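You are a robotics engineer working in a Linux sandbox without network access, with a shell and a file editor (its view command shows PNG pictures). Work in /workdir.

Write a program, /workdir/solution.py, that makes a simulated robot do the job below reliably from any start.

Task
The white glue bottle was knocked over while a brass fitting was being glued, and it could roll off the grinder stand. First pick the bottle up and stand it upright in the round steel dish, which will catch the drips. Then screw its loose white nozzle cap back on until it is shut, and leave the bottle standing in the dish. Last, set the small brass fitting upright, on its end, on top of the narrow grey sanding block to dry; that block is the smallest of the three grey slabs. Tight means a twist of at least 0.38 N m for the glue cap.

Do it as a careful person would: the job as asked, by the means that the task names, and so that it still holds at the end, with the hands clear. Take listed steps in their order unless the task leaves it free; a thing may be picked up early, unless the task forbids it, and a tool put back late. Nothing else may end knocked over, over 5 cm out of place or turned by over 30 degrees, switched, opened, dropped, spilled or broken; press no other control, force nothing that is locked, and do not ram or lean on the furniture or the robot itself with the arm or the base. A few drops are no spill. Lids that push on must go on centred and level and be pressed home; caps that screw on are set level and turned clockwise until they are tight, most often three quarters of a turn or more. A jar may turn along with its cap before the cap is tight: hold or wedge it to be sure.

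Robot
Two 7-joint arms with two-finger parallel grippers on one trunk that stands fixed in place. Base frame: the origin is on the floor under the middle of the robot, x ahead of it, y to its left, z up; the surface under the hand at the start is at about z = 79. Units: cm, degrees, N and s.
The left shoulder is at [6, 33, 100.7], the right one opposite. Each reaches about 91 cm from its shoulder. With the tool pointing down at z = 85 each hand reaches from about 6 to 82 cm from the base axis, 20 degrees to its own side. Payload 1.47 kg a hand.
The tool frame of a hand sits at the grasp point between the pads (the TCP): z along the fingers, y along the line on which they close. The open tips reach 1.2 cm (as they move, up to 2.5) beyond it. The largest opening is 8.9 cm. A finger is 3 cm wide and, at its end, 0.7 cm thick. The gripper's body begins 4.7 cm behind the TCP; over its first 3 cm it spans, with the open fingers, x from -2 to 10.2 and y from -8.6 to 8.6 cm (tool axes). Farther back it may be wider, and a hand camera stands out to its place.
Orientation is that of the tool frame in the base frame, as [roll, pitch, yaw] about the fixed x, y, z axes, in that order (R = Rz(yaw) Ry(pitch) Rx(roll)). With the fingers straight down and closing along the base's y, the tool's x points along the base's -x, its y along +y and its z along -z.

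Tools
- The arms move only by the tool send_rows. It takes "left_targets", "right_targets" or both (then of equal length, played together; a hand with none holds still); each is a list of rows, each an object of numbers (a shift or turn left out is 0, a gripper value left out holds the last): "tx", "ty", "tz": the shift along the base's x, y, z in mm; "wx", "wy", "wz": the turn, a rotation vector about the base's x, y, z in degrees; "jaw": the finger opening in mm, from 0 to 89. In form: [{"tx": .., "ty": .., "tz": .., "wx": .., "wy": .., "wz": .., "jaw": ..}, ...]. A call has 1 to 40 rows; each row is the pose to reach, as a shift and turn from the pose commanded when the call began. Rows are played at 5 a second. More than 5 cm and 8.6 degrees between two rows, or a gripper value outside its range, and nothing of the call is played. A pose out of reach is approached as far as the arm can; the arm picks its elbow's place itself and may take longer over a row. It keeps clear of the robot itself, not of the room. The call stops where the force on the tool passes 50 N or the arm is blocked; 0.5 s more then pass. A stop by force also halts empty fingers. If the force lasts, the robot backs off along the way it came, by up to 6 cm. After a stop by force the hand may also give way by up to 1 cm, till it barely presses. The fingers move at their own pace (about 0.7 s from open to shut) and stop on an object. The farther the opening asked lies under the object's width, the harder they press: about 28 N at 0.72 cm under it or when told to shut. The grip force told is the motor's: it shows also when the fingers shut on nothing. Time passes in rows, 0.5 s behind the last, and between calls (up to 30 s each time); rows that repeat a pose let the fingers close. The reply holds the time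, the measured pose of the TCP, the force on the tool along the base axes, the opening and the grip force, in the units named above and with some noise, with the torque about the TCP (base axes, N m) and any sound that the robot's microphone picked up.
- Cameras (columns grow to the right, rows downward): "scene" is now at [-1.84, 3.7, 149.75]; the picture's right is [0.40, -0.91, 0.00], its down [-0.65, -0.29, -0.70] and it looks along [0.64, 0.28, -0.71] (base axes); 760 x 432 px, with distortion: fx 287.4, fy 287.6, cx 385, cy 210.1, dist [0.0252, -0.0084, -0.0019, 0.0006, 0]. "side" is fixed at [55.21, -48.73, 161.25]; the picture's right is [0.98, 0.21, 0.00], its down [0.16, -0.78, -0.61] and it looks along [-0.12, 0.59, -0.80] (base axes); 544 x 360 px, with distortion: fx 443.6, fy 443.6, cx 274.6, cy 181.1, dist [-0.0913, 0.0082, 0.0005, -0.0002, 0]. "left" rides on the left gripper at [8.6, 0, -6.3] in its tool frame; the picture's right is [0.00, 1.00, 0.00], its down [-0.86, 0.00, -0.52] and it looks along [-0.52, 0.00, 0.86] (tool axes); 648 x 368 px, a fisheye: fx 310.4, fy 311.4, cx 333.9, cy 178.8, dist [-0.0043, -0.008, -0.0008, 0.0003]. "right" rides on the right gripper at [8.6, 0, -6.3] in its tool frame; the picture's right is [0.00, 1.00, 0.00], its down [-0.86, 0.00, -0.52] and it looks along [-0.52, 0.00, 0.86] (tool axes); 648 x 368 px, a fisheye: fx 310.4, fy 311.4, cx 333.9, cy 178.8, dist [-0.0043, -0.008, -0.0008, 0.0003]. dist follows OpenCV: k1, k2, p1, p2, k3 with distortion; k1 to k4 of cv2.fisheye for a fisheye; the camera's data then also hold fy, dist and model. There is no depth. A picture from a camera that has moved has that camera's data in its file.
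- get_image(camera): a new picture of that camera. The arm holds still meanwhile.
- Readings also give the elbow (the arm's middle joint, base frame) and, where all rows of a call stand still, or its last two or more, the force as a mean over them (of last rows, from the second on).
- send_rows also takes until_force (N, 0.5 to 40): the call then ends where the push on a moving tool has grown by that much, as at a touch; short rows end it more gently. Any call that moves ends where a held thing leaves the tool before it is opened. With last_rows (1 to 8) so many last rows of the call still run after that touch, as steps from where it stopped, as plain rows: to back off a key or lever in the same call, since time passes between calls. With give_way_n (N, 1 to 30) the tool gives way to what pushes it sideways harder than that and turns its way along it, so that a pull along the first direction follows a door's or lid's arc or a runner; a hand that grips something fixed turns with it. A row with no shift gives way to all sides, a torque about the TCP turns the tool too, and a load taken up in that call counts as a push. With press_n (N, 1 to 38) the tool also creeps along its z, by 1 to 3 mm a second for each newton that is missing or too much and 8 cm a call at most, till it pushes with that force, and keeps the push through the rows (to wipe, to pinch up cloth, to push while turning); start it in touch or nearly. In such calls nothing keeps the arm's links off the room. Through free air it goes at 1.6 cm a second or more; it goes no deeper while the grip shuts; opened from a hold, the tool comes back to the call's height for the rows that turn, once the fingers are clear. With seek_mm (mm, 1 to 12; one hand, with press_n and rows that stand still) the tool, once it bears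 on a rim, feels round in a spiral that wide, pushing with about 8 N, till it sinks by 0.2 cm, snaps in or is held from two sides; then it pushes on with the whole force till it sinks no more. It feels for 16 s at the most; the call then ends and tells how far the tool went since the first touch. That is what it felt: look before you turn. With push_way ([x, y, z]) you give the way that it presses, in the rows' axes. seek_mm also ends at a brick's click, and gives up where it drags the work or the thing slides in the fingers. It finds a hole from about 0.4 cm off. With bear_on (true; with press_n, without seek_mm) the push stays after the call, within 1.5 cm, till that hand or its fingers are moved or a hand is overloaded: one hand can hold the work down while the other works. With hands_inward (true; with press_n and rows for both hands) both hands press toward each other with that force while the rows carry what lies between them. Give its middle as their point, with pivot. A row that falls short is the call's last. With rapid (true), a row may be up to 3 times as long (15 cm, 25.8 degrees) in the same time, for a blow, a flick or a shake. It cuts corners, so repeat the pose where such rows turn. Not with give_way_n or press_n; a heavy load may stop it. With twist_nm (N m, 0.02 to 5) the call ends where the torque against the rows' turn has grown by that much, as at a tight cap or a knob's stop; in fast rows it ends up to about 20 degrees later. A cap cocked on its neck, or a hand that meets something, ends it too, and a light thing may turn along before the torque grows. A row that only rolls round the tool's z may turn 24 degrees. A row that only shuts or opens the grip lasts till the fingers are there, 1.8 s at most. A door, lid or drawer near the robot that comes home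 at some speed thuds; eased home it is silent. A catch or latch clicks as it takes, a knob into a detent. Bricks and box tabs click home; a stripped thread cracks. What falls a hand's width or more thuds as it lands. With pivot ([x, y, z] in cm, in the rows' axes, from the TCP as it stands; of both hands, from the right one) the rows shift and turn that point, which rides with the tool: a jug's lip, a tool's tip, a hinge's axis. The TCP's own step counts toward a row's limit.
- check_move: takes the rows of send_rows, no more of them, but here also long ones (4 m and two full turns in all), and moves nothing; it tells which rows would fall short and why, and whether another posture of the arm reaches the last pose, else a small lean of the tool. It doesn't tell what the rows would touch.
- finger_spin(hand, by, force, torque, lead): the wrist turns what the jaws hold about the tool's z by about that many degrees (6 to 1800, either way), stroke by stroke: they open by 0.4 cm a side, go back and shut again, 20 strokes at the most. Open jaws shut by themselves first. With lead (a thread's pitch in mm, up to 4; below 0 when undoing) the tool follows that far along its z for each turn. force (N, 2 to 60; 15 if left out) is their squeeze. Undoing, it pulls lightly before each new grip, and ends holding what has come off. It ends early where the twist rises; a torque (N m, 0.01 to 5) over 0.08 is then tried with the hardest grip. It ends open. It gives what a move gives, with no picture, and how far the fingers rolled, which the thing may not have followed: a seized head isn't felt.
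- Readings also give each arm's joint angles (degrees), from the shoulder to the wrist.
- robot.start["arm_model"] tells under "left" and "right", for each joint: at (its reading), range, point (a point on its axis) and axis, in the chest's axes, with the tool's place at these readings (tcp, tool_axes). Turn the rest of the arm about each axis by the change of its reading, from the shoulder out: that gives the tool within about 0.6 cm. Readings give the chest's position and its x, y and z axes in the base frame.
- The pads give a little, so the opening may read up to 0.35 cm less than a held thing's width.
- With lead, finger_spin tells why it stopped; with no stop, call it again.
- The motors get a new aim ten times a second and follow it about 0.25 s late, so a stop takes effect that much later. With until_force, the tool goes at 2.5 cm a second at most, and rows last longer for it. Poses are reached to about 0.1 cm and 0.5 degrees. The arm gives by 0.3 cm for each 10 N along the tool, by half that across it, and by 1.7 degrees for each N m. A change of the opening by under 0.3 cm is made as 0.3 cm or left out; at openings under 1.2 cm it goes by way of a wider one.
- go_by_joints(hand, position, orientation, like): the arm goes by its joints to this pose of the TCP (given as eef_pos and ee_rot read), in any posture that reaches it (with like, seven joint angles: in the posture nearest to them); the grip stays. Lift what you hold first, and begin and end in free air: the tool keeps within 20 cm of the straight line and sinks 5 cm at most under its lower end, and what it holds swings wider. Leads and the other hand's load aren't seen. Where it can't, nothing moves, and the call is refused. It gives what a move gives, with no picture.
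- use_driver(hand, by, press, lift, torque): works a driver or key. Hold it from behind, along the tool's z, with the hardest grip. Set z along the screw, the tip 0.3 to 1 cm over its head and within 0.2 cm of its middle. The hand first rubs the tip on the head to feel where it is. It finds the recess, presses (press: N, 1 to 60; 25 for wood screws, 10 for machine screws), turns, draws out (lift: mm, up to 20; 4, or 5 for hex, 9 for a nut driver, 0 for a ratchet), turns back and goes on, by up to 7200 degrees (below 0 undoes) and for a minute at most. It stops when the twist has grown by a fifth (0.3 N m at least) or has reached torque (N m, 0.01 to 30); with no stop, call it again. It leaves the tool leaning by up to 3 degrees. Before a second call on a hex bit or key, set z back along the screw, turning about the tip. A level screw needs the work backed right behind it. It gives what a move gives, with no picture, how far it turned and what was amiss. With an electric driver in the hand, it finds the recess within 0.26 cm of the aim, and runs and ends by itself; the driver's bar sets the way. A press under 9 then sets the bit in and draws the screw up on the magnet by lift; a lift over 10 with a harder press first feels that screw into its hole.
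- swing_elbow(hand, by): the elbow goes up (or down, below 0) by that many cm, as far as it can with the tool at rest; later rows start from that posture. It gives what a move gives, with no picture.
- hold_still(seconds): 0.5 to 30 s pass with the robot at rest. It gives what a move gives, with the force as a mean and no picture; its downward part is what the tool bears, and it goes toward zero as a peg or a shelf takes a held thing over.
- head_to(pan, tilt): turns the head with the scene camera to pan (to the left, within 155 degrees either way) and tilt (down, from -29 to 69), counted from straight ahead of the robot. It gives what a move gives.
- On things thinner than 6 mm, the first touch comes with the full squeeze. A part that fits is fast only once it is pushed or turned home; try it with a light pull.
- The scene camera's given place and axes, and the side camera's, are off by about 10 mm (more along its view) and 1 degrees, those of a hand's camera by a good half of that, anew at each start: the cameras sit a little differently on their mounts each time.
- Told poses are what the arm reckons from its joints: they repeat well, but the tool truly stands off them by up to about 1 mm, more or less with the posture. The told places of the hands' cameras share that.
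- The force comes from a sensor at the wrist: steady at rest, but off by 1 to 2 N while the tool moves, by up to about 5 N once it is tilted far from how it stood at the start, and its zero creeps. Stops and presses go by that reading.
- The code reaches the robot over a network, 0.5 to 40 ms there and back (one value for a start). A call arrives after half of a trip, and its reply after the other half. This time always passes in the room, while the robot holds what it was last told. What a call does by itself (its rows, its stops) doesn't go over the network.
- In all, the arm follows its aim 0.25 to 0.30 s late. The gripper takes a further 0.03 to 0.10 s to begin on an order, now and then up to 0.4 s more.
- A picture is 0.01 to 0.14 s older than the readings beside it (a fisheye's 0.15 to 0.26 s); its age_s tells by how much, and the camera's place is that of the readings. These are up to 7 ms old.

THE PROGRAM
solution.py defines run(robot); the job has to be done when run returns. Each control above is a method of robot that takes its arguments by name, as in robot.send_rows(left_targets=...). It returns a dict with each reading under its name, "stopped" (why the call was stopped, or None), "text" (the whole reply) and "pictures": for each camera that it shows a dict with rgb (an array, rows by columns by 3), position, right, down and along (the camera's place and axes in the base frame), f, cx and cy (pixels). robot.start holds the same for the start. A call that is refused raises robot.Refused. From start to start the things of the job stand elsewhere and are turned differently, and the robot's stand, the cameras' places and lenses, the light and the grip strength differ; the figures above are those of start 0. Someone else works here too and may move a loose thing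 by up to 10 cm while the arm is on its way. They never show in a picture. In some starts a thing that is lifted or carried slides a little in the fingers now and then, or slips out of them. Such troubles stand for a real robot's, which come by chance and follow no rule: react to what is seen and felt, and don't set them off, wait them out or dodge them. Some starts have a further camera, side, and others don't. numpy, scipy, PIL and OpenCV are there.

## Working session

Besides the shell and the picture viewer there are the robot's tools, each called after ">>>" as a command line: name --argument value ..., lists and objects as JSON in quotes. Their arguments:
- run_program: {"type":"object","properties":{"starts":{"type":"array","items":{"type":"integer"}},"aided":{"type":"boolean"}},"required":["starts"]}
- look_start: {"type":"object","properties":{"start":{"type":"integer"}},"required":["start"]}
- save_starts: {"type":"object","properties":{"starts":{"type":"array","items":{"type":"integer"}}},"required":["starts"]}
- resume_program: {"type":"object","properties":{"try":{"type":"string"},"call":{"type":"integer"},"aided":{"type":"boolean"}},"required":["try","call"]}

Start 0 reads:
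t: 0.0
left_eef_pos: [41.79, 19.91, 103.87]
left_ee_rot: [-180.0, 0.0, 180.0]
left_ft_force: [0.0, 0.0, 0.0]
left_moment: [0.0, 0.0, 0.0]
left_width: 8.89
left_finger_force: 0.0
left_joint angles: [94.0, -41.1, -54.8, 122.2, -32.6, 85.4, -129.9]
left_elbow: [11.49, 49.69, 124.8]
right_eef_pos: [37.21, -12.04, 111.7]
right_ee_rot: [-180.0, 0.1, -179.9]
right_ft_force: [0.0, 0.0, 0.0]
right_moment: [0.0, 0.0, 0.0]
right_width: 8.89
right_finger_force: 0.0
right_joint angles: [56.7, -20.3, -18.0, 111.5, -6.2, 87.8, -140.1]
right_elbow: [4.31, -38.51, 129.91]
chest position: [0.01, 0.0, 100.7]
chest axes: [[1.0, -0.0002, 0.0], [0.0002, 1.0, 0.0], [0.0, 0.0, 1.0]]
head pan, tilt: [23.8, 45.6]
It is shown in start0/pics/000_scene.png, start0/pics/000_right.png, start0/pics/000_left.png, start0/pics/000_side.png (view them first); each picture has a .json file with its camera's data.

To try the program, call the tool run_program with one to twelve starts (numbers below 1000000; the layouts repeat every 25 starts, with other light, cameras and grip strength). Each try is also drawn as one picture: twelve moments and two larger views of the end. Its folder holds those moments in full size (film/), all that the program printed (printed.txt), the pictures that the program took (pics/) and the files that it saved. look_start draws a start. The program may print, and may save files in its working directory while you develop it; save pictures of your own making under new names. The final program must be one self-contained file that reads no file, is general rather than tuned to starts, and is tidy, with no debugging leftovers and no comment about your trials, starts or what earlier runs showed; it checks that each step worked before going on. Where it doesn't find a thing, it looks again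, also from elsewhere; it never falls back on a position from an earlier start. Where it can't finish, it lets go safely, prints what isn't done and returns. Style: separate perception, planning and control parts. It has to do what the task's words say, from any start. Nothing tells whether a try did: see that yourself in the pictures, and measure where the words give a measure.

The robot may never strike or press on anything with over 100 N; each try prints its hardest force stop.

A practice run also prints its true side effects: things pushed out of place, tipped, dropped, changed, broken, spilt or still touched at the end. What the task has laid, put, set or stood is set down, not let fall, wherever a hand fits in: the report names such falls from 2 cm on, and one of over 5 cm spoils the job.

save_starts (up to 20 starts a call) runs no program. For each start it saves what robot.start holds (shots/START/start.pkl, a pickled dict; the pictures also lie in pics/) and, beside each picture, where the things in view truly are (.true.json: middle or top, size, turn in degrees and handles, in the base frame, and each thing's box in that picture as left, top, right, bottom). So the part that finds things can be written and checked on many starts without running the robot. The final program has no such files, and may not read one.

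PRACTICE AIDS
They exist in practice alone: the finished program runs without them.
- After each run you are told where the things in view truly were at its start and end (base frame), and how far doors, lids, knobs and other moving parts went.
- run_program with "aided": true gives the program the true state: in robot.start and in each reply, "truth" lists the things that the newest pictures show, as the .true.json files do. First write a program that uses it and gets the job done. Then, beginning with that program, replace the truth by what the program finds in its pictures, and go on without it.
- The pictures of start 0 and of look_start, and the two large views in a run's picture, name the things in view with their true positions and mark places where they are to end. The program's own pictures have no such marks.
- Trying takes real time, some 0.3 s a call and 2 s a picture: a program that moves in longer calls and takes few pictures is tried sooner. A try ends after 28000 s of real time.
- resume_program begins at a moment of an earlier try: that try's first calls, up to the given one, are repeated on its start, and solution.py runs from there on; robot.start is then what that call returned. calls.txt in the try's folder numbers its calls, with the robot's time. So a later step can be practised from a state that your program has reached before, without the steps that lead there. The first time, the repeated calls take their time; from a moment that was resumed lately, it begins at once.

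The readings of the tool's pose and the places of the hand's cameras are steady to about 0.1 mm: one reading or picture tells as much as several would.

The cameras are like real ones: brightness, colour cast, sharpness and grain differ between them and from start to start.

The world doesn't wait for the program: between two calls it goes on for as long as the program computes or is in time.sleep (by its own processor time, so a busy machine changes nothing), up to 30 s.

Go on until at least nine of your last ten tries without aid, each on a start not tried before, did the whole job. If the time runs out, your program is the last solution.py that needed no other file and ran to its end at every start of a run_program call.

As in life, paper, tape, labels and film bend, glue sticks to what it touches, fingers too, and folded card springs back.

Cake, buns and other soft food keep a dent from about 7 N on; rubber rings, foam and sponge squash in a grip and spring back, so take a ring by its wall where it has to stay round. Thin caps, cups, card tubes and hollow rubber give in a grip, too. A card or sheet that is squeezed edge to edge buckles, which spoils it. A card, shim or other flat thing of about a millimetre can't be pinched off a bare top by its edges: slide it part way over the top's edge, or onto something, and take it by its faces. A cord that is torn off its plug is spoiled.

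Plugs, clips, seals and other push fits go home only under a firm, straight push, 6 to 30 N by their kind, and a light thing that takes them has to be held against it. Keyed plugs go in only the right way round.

```bash
cd /workdir; ls -laR . | head -50; cat start0/pics/*.json; nproc; free -g; python3 -c "import cv2, scipy, numpy; print(cv2.__version__, scipy.__version__, numpy.__version__)"
```

```text
.:
total 16
drwxr-xr-x  4 agent agent 4096 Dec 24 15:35 .
drwxr-xr-x 22 root  root  4096 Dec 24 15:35 ..
drwxr-xr-x  2 agent agent 4096 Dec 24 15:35 pics
drwxr-xr-x  3 agent agent 4096 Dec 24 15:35 start0

./pics:
total 8
drwxr-xr-x 2 agent agent 4096 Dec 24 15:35 .
drwxr-xr-x 4 agent agent 4096 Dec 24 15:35 ..

./start0:
total 12
drwxr-xr-x 3 agent agent 4096 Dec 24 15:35 .
drwxr-xr-x 4 agent agent 4096 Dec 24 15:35 ..
drwxr-xr-x 2 agent agent 4096 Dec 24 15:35 pics

./start0/pics:
total 1524
drwxr-xr-x 2 agent agent   4096 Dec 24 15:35 .
drwxr-xr-x 3 agent agent   4096 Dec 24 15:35 ..
-rw-r--r-- 1 agent agent    270 Jan  1  1970 000_left.json
-rw-r--r-- 1 agent agent 342081 Jan  1  1970 000_left.png
-rw-r--r-- 1 agent agent    266 Jan  1  1970 000_right.json
-rw-r--r-- 1 agent agent 376319 Jan  1  1970 000_right.png
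-rw-r--r-- 1 agent agent    272 Jan  1  1970 000_scene.json
-rw-r--r-- 1 agent agent 531193 Jan  1  1970 000_scene.png
-rw-r--r-- 1 agent agent    274 Jan  1  1970 000_side.json
-rw-r--r-- 1 agent agent 282492 Jan  1  1970 000_side.png
{"position": [33.2, 19.9, 110.12], "right": [0.0018, 1.0, -0.0005], "down": [0.8558, -0.0012, 0.5174], "along": [0.5174, -0.0014, -0.8558], "f": 310.4, "cx": 333.9, "cy": 178.8, "fy": 311.4, "dist": [-0.0043, -0.008, -0.0008, 0.0003], "model": "fisheye", "age_s": 0.202}{"position": [28.6, -12.02, 117.98], "right": [0.0004, 1.0, -0.0], "down": [0.855, -0.0003, 0.5187], "along": [0.5187, -0.0002, -0.855], "f": 310.4, "cx": 333.9, "cy": 178.8, "fy": 311.4, "dist": [-0.0043, -0.008, -0.0008, 0.0003], "model": "fisheye", "age_s": 0.18}{"position": [-1.84, 3.7, 149.75], "right": [0.4041, -0.9147, 0.0], "down": [-0.6535, -0.2887, -0.6998], "along": [0.6401, 0.2828, -0.7144], "f": 287.4, "cx": 385.0, "cy": 210.1, "fy": 287.6, "dist": [0.0252, -0.0084, -0.0019, 0.0006, 0], "model": "radial", "age_s": 0.02}{"position": [55.21, -48.73, 161.25], "right": [0.9785, 0.2063, 0.0], "down": [0.1641, -0.7785, -0.6058], "along": [-0.125, 0.5928, -0.7956], "f": 443.6, "cx": 274.6, "cy": 181.1, "fy": 443.6, "dist": [-0.0913, 0.0082, 0.0005, -0.0002, 0], "model": "radial", "age_s": 0.037}2
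               total        used        free      shared  buff/cache   available
Mem:               3           0           3           0           0           3
Swap:              0           0           0
4.12.0 1.16.1 2.3.5
```

View /workdir/start0/pics/000_scene.png

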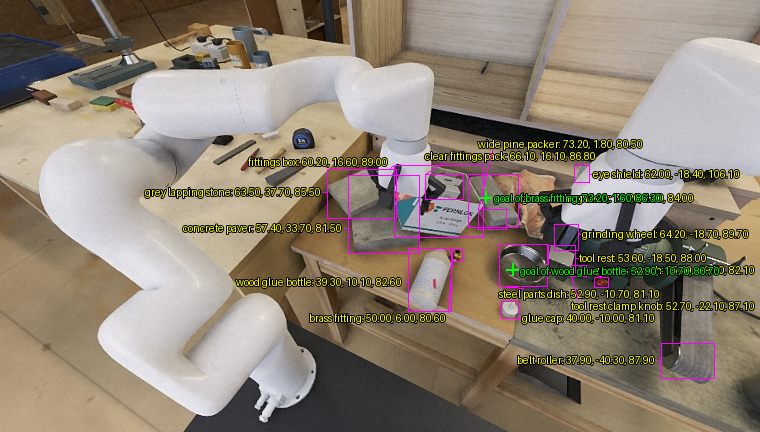

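View /workdir/start0/pics/000_right.png

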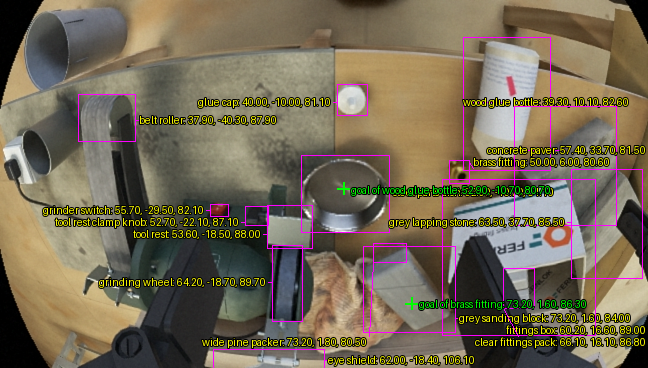

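View /workdir/start0/pics/000_left.png

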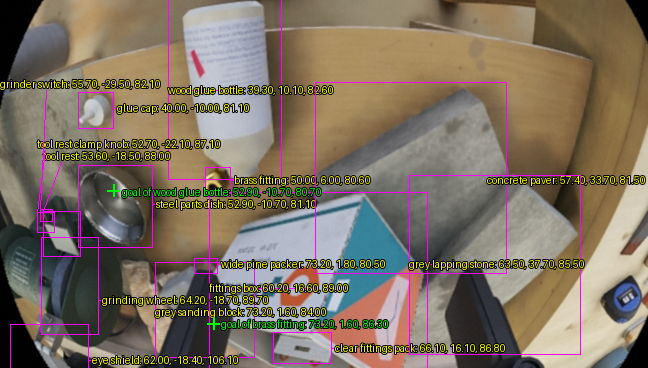

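View /workdir/start0/pics/000_side.png

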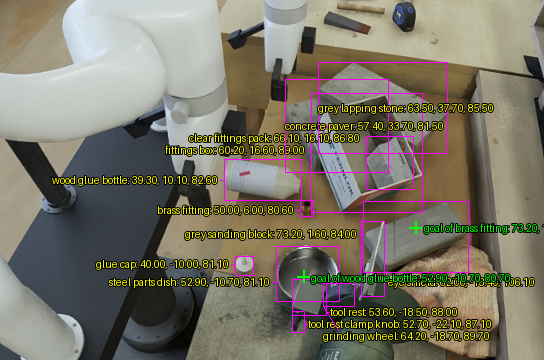

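>>> save_starts --starts '[0,1,2,3,4,5,6,7,8,9,10,11,12,13,14,15,16,17,18,19]'

```text
shots/0: start.pkl, pics/000_scene.true.json, pics/000_right.true.json, pics/000_left.true.json, pics/000_side.true.json
shots/1: start.pkl, pics/000_scene.true.json, pics/000_right.true.json, pics/000_left.true.json, pics/000_side.true.json
shots/2: start.pkl, pics/000_scene.true.json, pics/000_right.true.json, pics/000_left.true.json, pics/000_side.true.json
shots/3: start.pkl, pics/000_scene.true.json, pics/000_right.true.json, pics/000_left.true.json, pics/000_side.true.json
shots/4: start.pkl, pics/000_scene.true.json, pics/000_right.true.json, pics/000_left.true.json, pics/000_side.true.json
shots/5: start.pkl, pics/000_scene.true.json, pics/000_right.true.json, pics/000_left.true.json, pics/000_side.true.json
shots/6: start.pkl, pics/000_scene.true.json, pics/000_right.true.json, pics/000_left.true.json, pics/000_side.true.json
shots/7: start.pkl, pics/000_scene.true.json, pics/000_right.true.json, pics/000_left.true.json, pics/000_side.true.json
shots/8: start.pkl, pics/000_scene.true.json, pics/000_right.true.json, pics/000_left.true.json, pics/000_side.true.json
shots/9: start.pkl, pics/000_scene.true.json, pics/000_right.true.json, pics/000_left.true.json, pics/000_side.true.json
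shots/10: start.pkl, pics/000_scene.true.json, pics/000_right.true.json, pics/000_left.true.json, pics/000_side.true.json
shots/11: start.pkl, pics/000_scene.true.json, pics/000_right.true.json, pics/000_left.true.json, pics/000_side.true.json
shots/12: start.pkl, pics/000_scene.true.json, pics/000_right.true.json, pics/000_left.true.json, pics/000_side.true.json
shots/13: start.pkl, pics/000_scene.true.json, pics/000_right.true.json, pics/000_left.true.json, pics/000_side.true.json
shots/14: start.pkl, pics/000_scene.true.json, pics/000_right.true.json, pics/000_left.true.json, pics/000_side.true.json
shots/15: start.pkl, pics/000_scene.true.json, pics/000_right.true.json, pics/000_left.true.json, pics/000_side.true.json
shots/16: start.pkl, pics/000_scene.true.json, pics/000_right.true.json, pics/000_left.true.json, pics/000_side.true.json
shots/17: start.pkl, pics/000_scene.true.json, pics/000_right.true.json, pics/000_left.true.json, pics/000_side.true.json
shots/18: start.pkl, pics/000_scene.true.json, pics/000_right.true.json, pics/000_left.true.json, pics/000_side.true.json
shots/19: start.pkl, pics/000_scene.true.json, pics/000_right.true.json, pics/000_left.true.json, pics/000_side.true.json
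```

```bash
cd /workdir; ls -R shots/0; python3 -c "
import json,pickle,pprint
d=json.load(open('shots/0/pics/000_scene.true.json'))
pprint.pprint(d,width=200,compact=True)
s=pickle.load(open('shots/0/start.pkl','rb'))
for k,v in s.items():
    if k=='pictures':
        for c,p in v.items(): print(c,{a:(b if a!='rgb' else b.shape) for a,b in p.items()})
    else: print(k,repr(v))
"; pip list 2>/dev/null
```

```text
shots/0:
pics
start.pkl

shots/0/pics:
000_left.json
000_left.png
000_left.true.json
000_right.json
000_right.png
000_right.true.json
000_scene.json
000_scene.png
000_scene.true.json
000_side.json
000_side.png
000_side.true.json
{'things': [{'box': [408, 248, 451, 311], 'centre': [39.3, 10.1, 82.6], 'foot_top_z': [78.4, 86.7], 'name': 'wood glue bottle', 'size': [7.2, 7.2, 16.6], 'tilt': 90, 'yaw': -90.0},
            {'box': [499, 244, 547, 286], 'centre': [52.9, -10.7, 81.1], 'foot_top_z': [79.0, 83.2], 'name': 'steel parts dish', 'size': [12.0, 11.7, 4.2], 'tilt': 0, 'yaw': -174.0},
            {'box': [452, 249, 462, 261], 'centre': [50.0, 6.0, 80.6], 'foot_top_z': [79.0, 82.2], 'name': 'brass fitting', 'size': [2.8, 2.4, 3.2], 'tilt': 0, 'yaw': -90.0},
            {'box': [468, 174, 518, 227], 'centre': [73.2, 1.6, 84.0], 'foot_top_z': [82.0, 86.0], 'name': 'grey sanding block', 'size': [20.0, 8.3, 4.0], 'tilt': 0, 'yaw': -145.0},
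            {'box': [394, 165, 483, 237], 'centre': [60.2, 16.6, 89.0], 'foot_top_z': [79.0, 99.1], 'name': 'fittings box', 'size': [19.0, 14.2, 14.0], 'tilt': 22, 'yaw': -57.0},
            {'axis': [-0.12, -0.99, 0.0],
             'box': [574, 165, 589, 182],
             'centre': [62.0, -18.4, 106.1],
             'handles': [[62.0, -18.4, 109.0]],
             'moves': 'turns',
             'name': 'eye shield',
             'now': 0.0,
             'pivot': [62.0, -18.4, 102.4],
             'shut_open': [100.0, 0.0]},
            {'axis': [-0.99, 0.12, 0.0], 'box': [548, 245, 575, 272], 'centre': [53.6, -18.5, 88.0], 'moves': 'slides', 'name': 'tool rest', 'now': 0.0, 'shut_open': [0.0, 2.2]},
            {'box': [425, 174, 463, 199], 'centre': [66.1, 16.1, 86.8], 'foot_top_z': [79.4, 94.1], 'name': 'clear fittings pack', 'size': [9.6, 3.2, 12.0], 'tilt': 22, 'yaw': -57.0},
            {'box': [348, 175, 419, 253], 'centre': [57.4, 33.7, 81.5], 'foot_top_z': [79.0, 84.0], 'name': 'concrete paver', 'size': [19.0, 30.0, 5.0], 'tilt': 0, 'yaw': -57.0},
            {'axis': [0.12, 0.99, 0.0],
             'box': [571, 265, 586, 276],
             'centre': [52.7, -22.1, 87.1],
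             'handles': [[52.7, -22.5, 87.1]],
             'moves': 'turns',
             'name': 'tool rest clamp knob',
             'now': 180.0,
             'pivot': [52.9, -20.5, 87.1],
             'shut_open': [0.0, 180.0]},
            {'box': [501, 301, 518, 318], 'centre': [40.0, -10.0, 81.1], 'foot_top_z': [79.0, 83.2], 'name': 'glue cap', 'size': [3.6, 3.6, 4.2], 'tilt': 0, 'yaw': -90.0},
            {'box': [327, 169, 396, 218], 'centre': [63.5, 37.7, 85.5], 'foot_top_z': [84.0, 87.0], 'name': 'grey lapping stone', 'size': [29.0, 15.0, 3.0], 'tilt': 0, 'yaw': -31.0},
            {'axis': [-0.12, -0.99, 0.0],
             'box': [554, 224, 578, 250],
             'centre': [64.2, -18.7, 89.7],
             'moves': 'turns',
             'name': 'grinding wheel',
             'now': 0.0,
             'pivot': [64.2, -18.7, 89.7],
             'shut_open': [0.0, 360.0]},
            {'axis': [-0.12, -0.99, 0.0],
             'box': [661, 343, 714, 378],
             'centre': [37.9, -40.3, 87.9],
             'moves': 'turns',
             'name': 'belt roller',
             'now': 0.0,
             'pivot': [37.9, -40.2, 87.9],
             'shut_open': [0.0, 360.0]},
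            {'axis': [0.12, 0.99, 0.0],
             'box': [594, 277, 608, 287],
             'centre': [55.7, -29.5, 82.1],
             'moves': 'turns',
             'name': 'grinder switch',
             'now': -14.0,
             'pivot': [56.0, -29.6, 82.2],
             'shut_open': [-14.0, 14.0]},
            {'box': [478, 209, 506, 229], 'centre': [73.2, 1.8, 80.5], 'foot_top_z': [79.0, 82.0], 'name': 'wide pine packer', 'size': [16.0, 6.0, 3.0], 'tilt': 0, 'yaw': -145.0}],
 'time_s': 0.0}
stopped None
text 't: 0.0\nleft_eef_pos: [41.79, 19.91, 103.87]\nleft_ee_rot: [-180.0, 0.0, 180.0]\nleft_ft_force: [0.0, 0.0, 0.0]\nleft_moment: [0.0, 0.0, 0.0]\nleft_width: 8.89\nleft_finger_force: 0.0\nleft_joint angles: [94.0, -41.1, -54.8, 122.2, -32.6, 85.4, -129.9]\nleft_elbow: [11.49, 49.69, 124.8]\nright_eef_pos: [37.21, -12.04, 111.7]\nright_ee_rot: [-180.0, 0.1, -179.9]\nright_ft_force: [0.0, 0.0, 0.0]\nright_moment: [0.0, 0.0, 0.0]\nright_width: 8.89\nright_finger_force: 0.0\nright_joint angles: [56.7, -20.3, -18.0, 111.5, -6.2, 87.8, -140.1]\nright_elbow: [4.31, -38.51, 129.91]\nchest position: [0.01, 0.0, 100.7]\nchest axes: [[1.0, -0.0002, 0.0], [0.0002, 1.0, 0.0], [0.0, 0.0, 1.0]]\nhead pan, tilt: [23.8, 45.6]'
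t 0.0
left_eef_pos [41.79, 19.91, 103.87]
left_ee_rot [-180.0, 0.0, 180.0]
left_ft_force [0.0, 0.0, 0.0]
left_moment [0.0, 0.0, 0.0]
left_width 8.89
left_finger_force 0.0
left_joint angles [94.0, -41.1, -54.8, 122.2, -32.6, 85.4, -129.9]
left_elbow [11.49, 49.69, 124.8]
right_eef_pos [37.21, -12.04, 111.7]
right_ee_rot [-180.0, 0.1, -179.9]
right_ft_force [0.0, 0.0, 0.0]
right_moment [0.0, 0.0, 0.0]
right_width 8.89
right_finger_force 0.0
right_joint angles [56.7, -20.3, -18.0, 111.5, -6.2, 87.8, -140.1]
right_elbow [4.31, -38.51, 129.91]
chest position [0.01, 0.0, 100.7]
chest axes [[1.0, -0.0002, 0.0], [0.0002, 1.0, 0.0], [0.0, 0.0, 1.0]]
head pan, tilt [23.8, 45.6]
scene {'position': array([ -1.84,   3.7 , 149.75]), 'right': array([ 0.4041, -0.9147,  0.    ]), 'down': array([-0.6535, -0.2887, -0.6998]), 'along': array([ 0.6401,  0.2828, -0.7144]), 'f': 287.4, 'cx': 385.0, 'cy': 210.1, 'fy': 287.6, 'dist': array([ 0.0252, -0.0084, -0.0019,  0.0006,  0.    ]), 'model': 'radial', 'age_s': 0.02, 'rgb': (432, 760, 3)}
right {'position': array([ 28.6 , -12.02, 117.98]), 'right': array([ 4.e-04,  1.e+00, -0.e+00]), 'down': array([ 8.550e-01, -3.000e-04,  5.187e-01]), 'along': array([ 5.187e-01, -2.000e-04, -8.550e-01]), 'f': 310.4, 'cx': 333.9, 'cy': 178.8, 'fy': 311.4, 'dist': array([-0.0043, -0.008 , -0.0008,  0.0003]), 'model': 'fisheye', 'age_s': 0.18, 'rgb': (368, 648, 3)}
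left {'position': array([ 33.2 ,  19.9 , 110.12]), 'right': array([ 1.8e-03,  1.0e+00, -5.0e-04]), 'down': array([ 0.8558, -0.0012,  0.5174]), 'along': array([ 0.5174, -0.0014, -0.8558]), 'f': 310.4, 'cx': 333.9, 'cy': 178.8, 'fy': 311.4, 'dist': array([-0.0043, -0.008 , -0.0008,  0.0003]), 'model': 'fisheye', 'age_s': 0.202, 'rgb': (368, 648, 3)}
side {'position': array([ 55.21, -48.73, 161.25]), 'right': array([0.9785, 0.2063, 0.    ]), 'down': array([ 0.1641, -0.7785, -0.6058]), 'along': array([-0.125 ,  0.5928, -0.7956]), 'f': 443.6, 'cx': 274.6, 'cy': 181.1, 'fy': 443.6, 'dist': array([-0.0913,  0.0082,  0.0005, -0.0002,  0.    ]), 'model': 'radial', 'age_s': 0.037, 'rgb': (360, 544, 3)}
arm_model {'left': {'at': [93.99, -41.13, -54.77, 122.18, -32.65, 85.39, -129.91], 'range': [[-175.0, 175.0], [-116.0, 118.0], [-175.0, 175.0], [-3.0, 181.0], [-175.0, 175.0], [-95.0, 178.0], [-175.0, 175.0]], 'point': [[6.0, 33.0, 0.0], [6.0, 33.0, 0.0], [7.34, 52.23, 22.07], [11.46, 49.65, 24.06], [36.91, 25.75, 27.83], [36.91, 25.75, 27.83], [41.79, 19.92, 18.13]], 'axis': [[0.0, 0.0, -1.0], [0.9976, -0.0696, 0.0], [-0.0458, -0.6562, -0.7532], [0.6183, 0.5736, -0.5373], [-0.6397, 0.7645, 0.08], [0.767, 0.6417, 0.0005], [-0.0006, -0.0001, 1.0]], 'slides': [False, False, False, False, False, False, False], 'tcp': [41.8, 19.92, 3.15], 'tool_axes': [[-1.0, -0.0001, -0.0006], [-0.0001, 1.0, 0.0001], [0.0006, 0.0001, -1.0]]}, 'right': {'at': [56.66, -20.27, -17.97, 111.46, -6.19, 87.79, -140.13], 'range': [[-175.0, 175.0], [-116.0, 118.0], [-175.0, 175.0], [-3.0, 181.0], [-175.0, 175.0], [-95.0, 178.0], [-175.0, 175.0]], 'point': [[6.0, -33.0, 0.0], [6.0, -33.0, 0.0], [0.42, -41.48, 27.49], [4.35, -38.46, 29.22], [31.34, -16.93, 35.66], [31.34, -16.93, 35.66], [37.18, -12.04, 25.98]],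 'axis': [[0.0, 0.0, 1.0], [-0.8354, 0.5497, 0.0], [-0.1904, -0.2894, 0.9381], [-0.6355, 0.7647, 0.1069], [0.766, 0.6418, -0.0366], [-0.6422, 0.7665, -0.0008], [0.002, 0.0006, -1.0]], 'slides': [False, False, False, False, False, False, False], 'tcp': [37.21, -12.03, 11.0], 'tool_axes': [[-1.0, -0.0015, -0.002], [-0.0015, 1.0, 0.0006], [0.002, 0.0006, -1.0]]}}
```

>>> save_starts --starts '[20,21,22,23,24,25,26,27,28,29,30,31,32,33,34,35,36,37,38,39]'

```text
shots/20: start.pkl, pics/000_scene.true.json, pics/000_right.true.json, pics/000_left.true.json, pics/000_side.true.json
shots/21: start.pkl, pics/000_scene.true.json, pics/000_right.true.json, pics/000_left.true.json, pics/000_side.true.json
shots/22: start.pkl, pics/000_scene.true.json, pics/000_right.true.json, pics/000_left.true.json, pics/000_side.true.json
shots/23: start.pkl, pics/000_scene.true.json, pics/000_right.true.json, pics/000_left.true.json, pics/000_side.true.json
shots/24: start.pkl, pics/000_scene.true.json, pics/000_right.true.json, pics/000_left.true.json, pics/000_side.true.json
shots/25: start.pkl, pics/000_scene.true.json, pics/000_right.true.json, pics/000_left.true.json, pics/000_side.true.json
shots/26: start.pkl, pics/000_scene.true.json, pics/000_right.true.json, pics/000_left.true.json, pics/000_side.true.json
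shots/27: start.pkl, pics/000_scene.true.json, pics/000_right.true.json, pics/000_left.true.json, pics/000_side.true.json
shots/28: start.pkl, pics/000_scene.true.json, pics/000_right.true.json, pics/000_left.true.json, pics/000_side.true.json
shots/29: start.pkl, pics/000_scene.true.json, pics/000_right.true.json, pics/000_left.true.json, pics/000_side.true.json
shots/30: start.pkl, pics/000_scene.true.json, pics/000_right.true.json, pics/000_left.true.json, pics/000_side.true.json
shots/31: start.pkl, pics/000_scene.true.json, pics/000_right.true.json, pics/000_left.true.json, pics/000_side.true.json
shots/32: start.pkl, pics/000_scene.true.json, pics/000_right.true.json, pics/000_left.true.json, pics/000_side.true.json
shots/33: start.pkl, pics/000_scene.true.json, pics/000_right.true.json, pics/000_left.true.json, pics/000_side.true.json
shots/34: start.pkl, pics/000_scene.true.json, pics/000_right.true.json, pics/000_left.true.json, pics/000_side.true.json
shots/35: start.pkl, pics/000_scene.true.json, pics/000_right.true.json, pics/000_left.true.json, pics/000_side.true.json
shots/36: start.pkl, pics/000_scene.true.json, pics/000_right.true.json, pics/000_left.true.json, pics/000_side.true.json
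shots/37: start.pkl, pics/000_scene.true.json, pics/000_right.true.json, pics/000_left.true.json, pics/000_side.true.json
shots/38: start.pkl, pics/000_scene.true.json, pics/000_right.true.json, pics/000_left.true.json, pics/000_side.true.json
shots/39: start.pkl, pics/000_scene.true.json, pics/000_right.true.json, pics/000_left.true.json, pics/000_side.true.json
```

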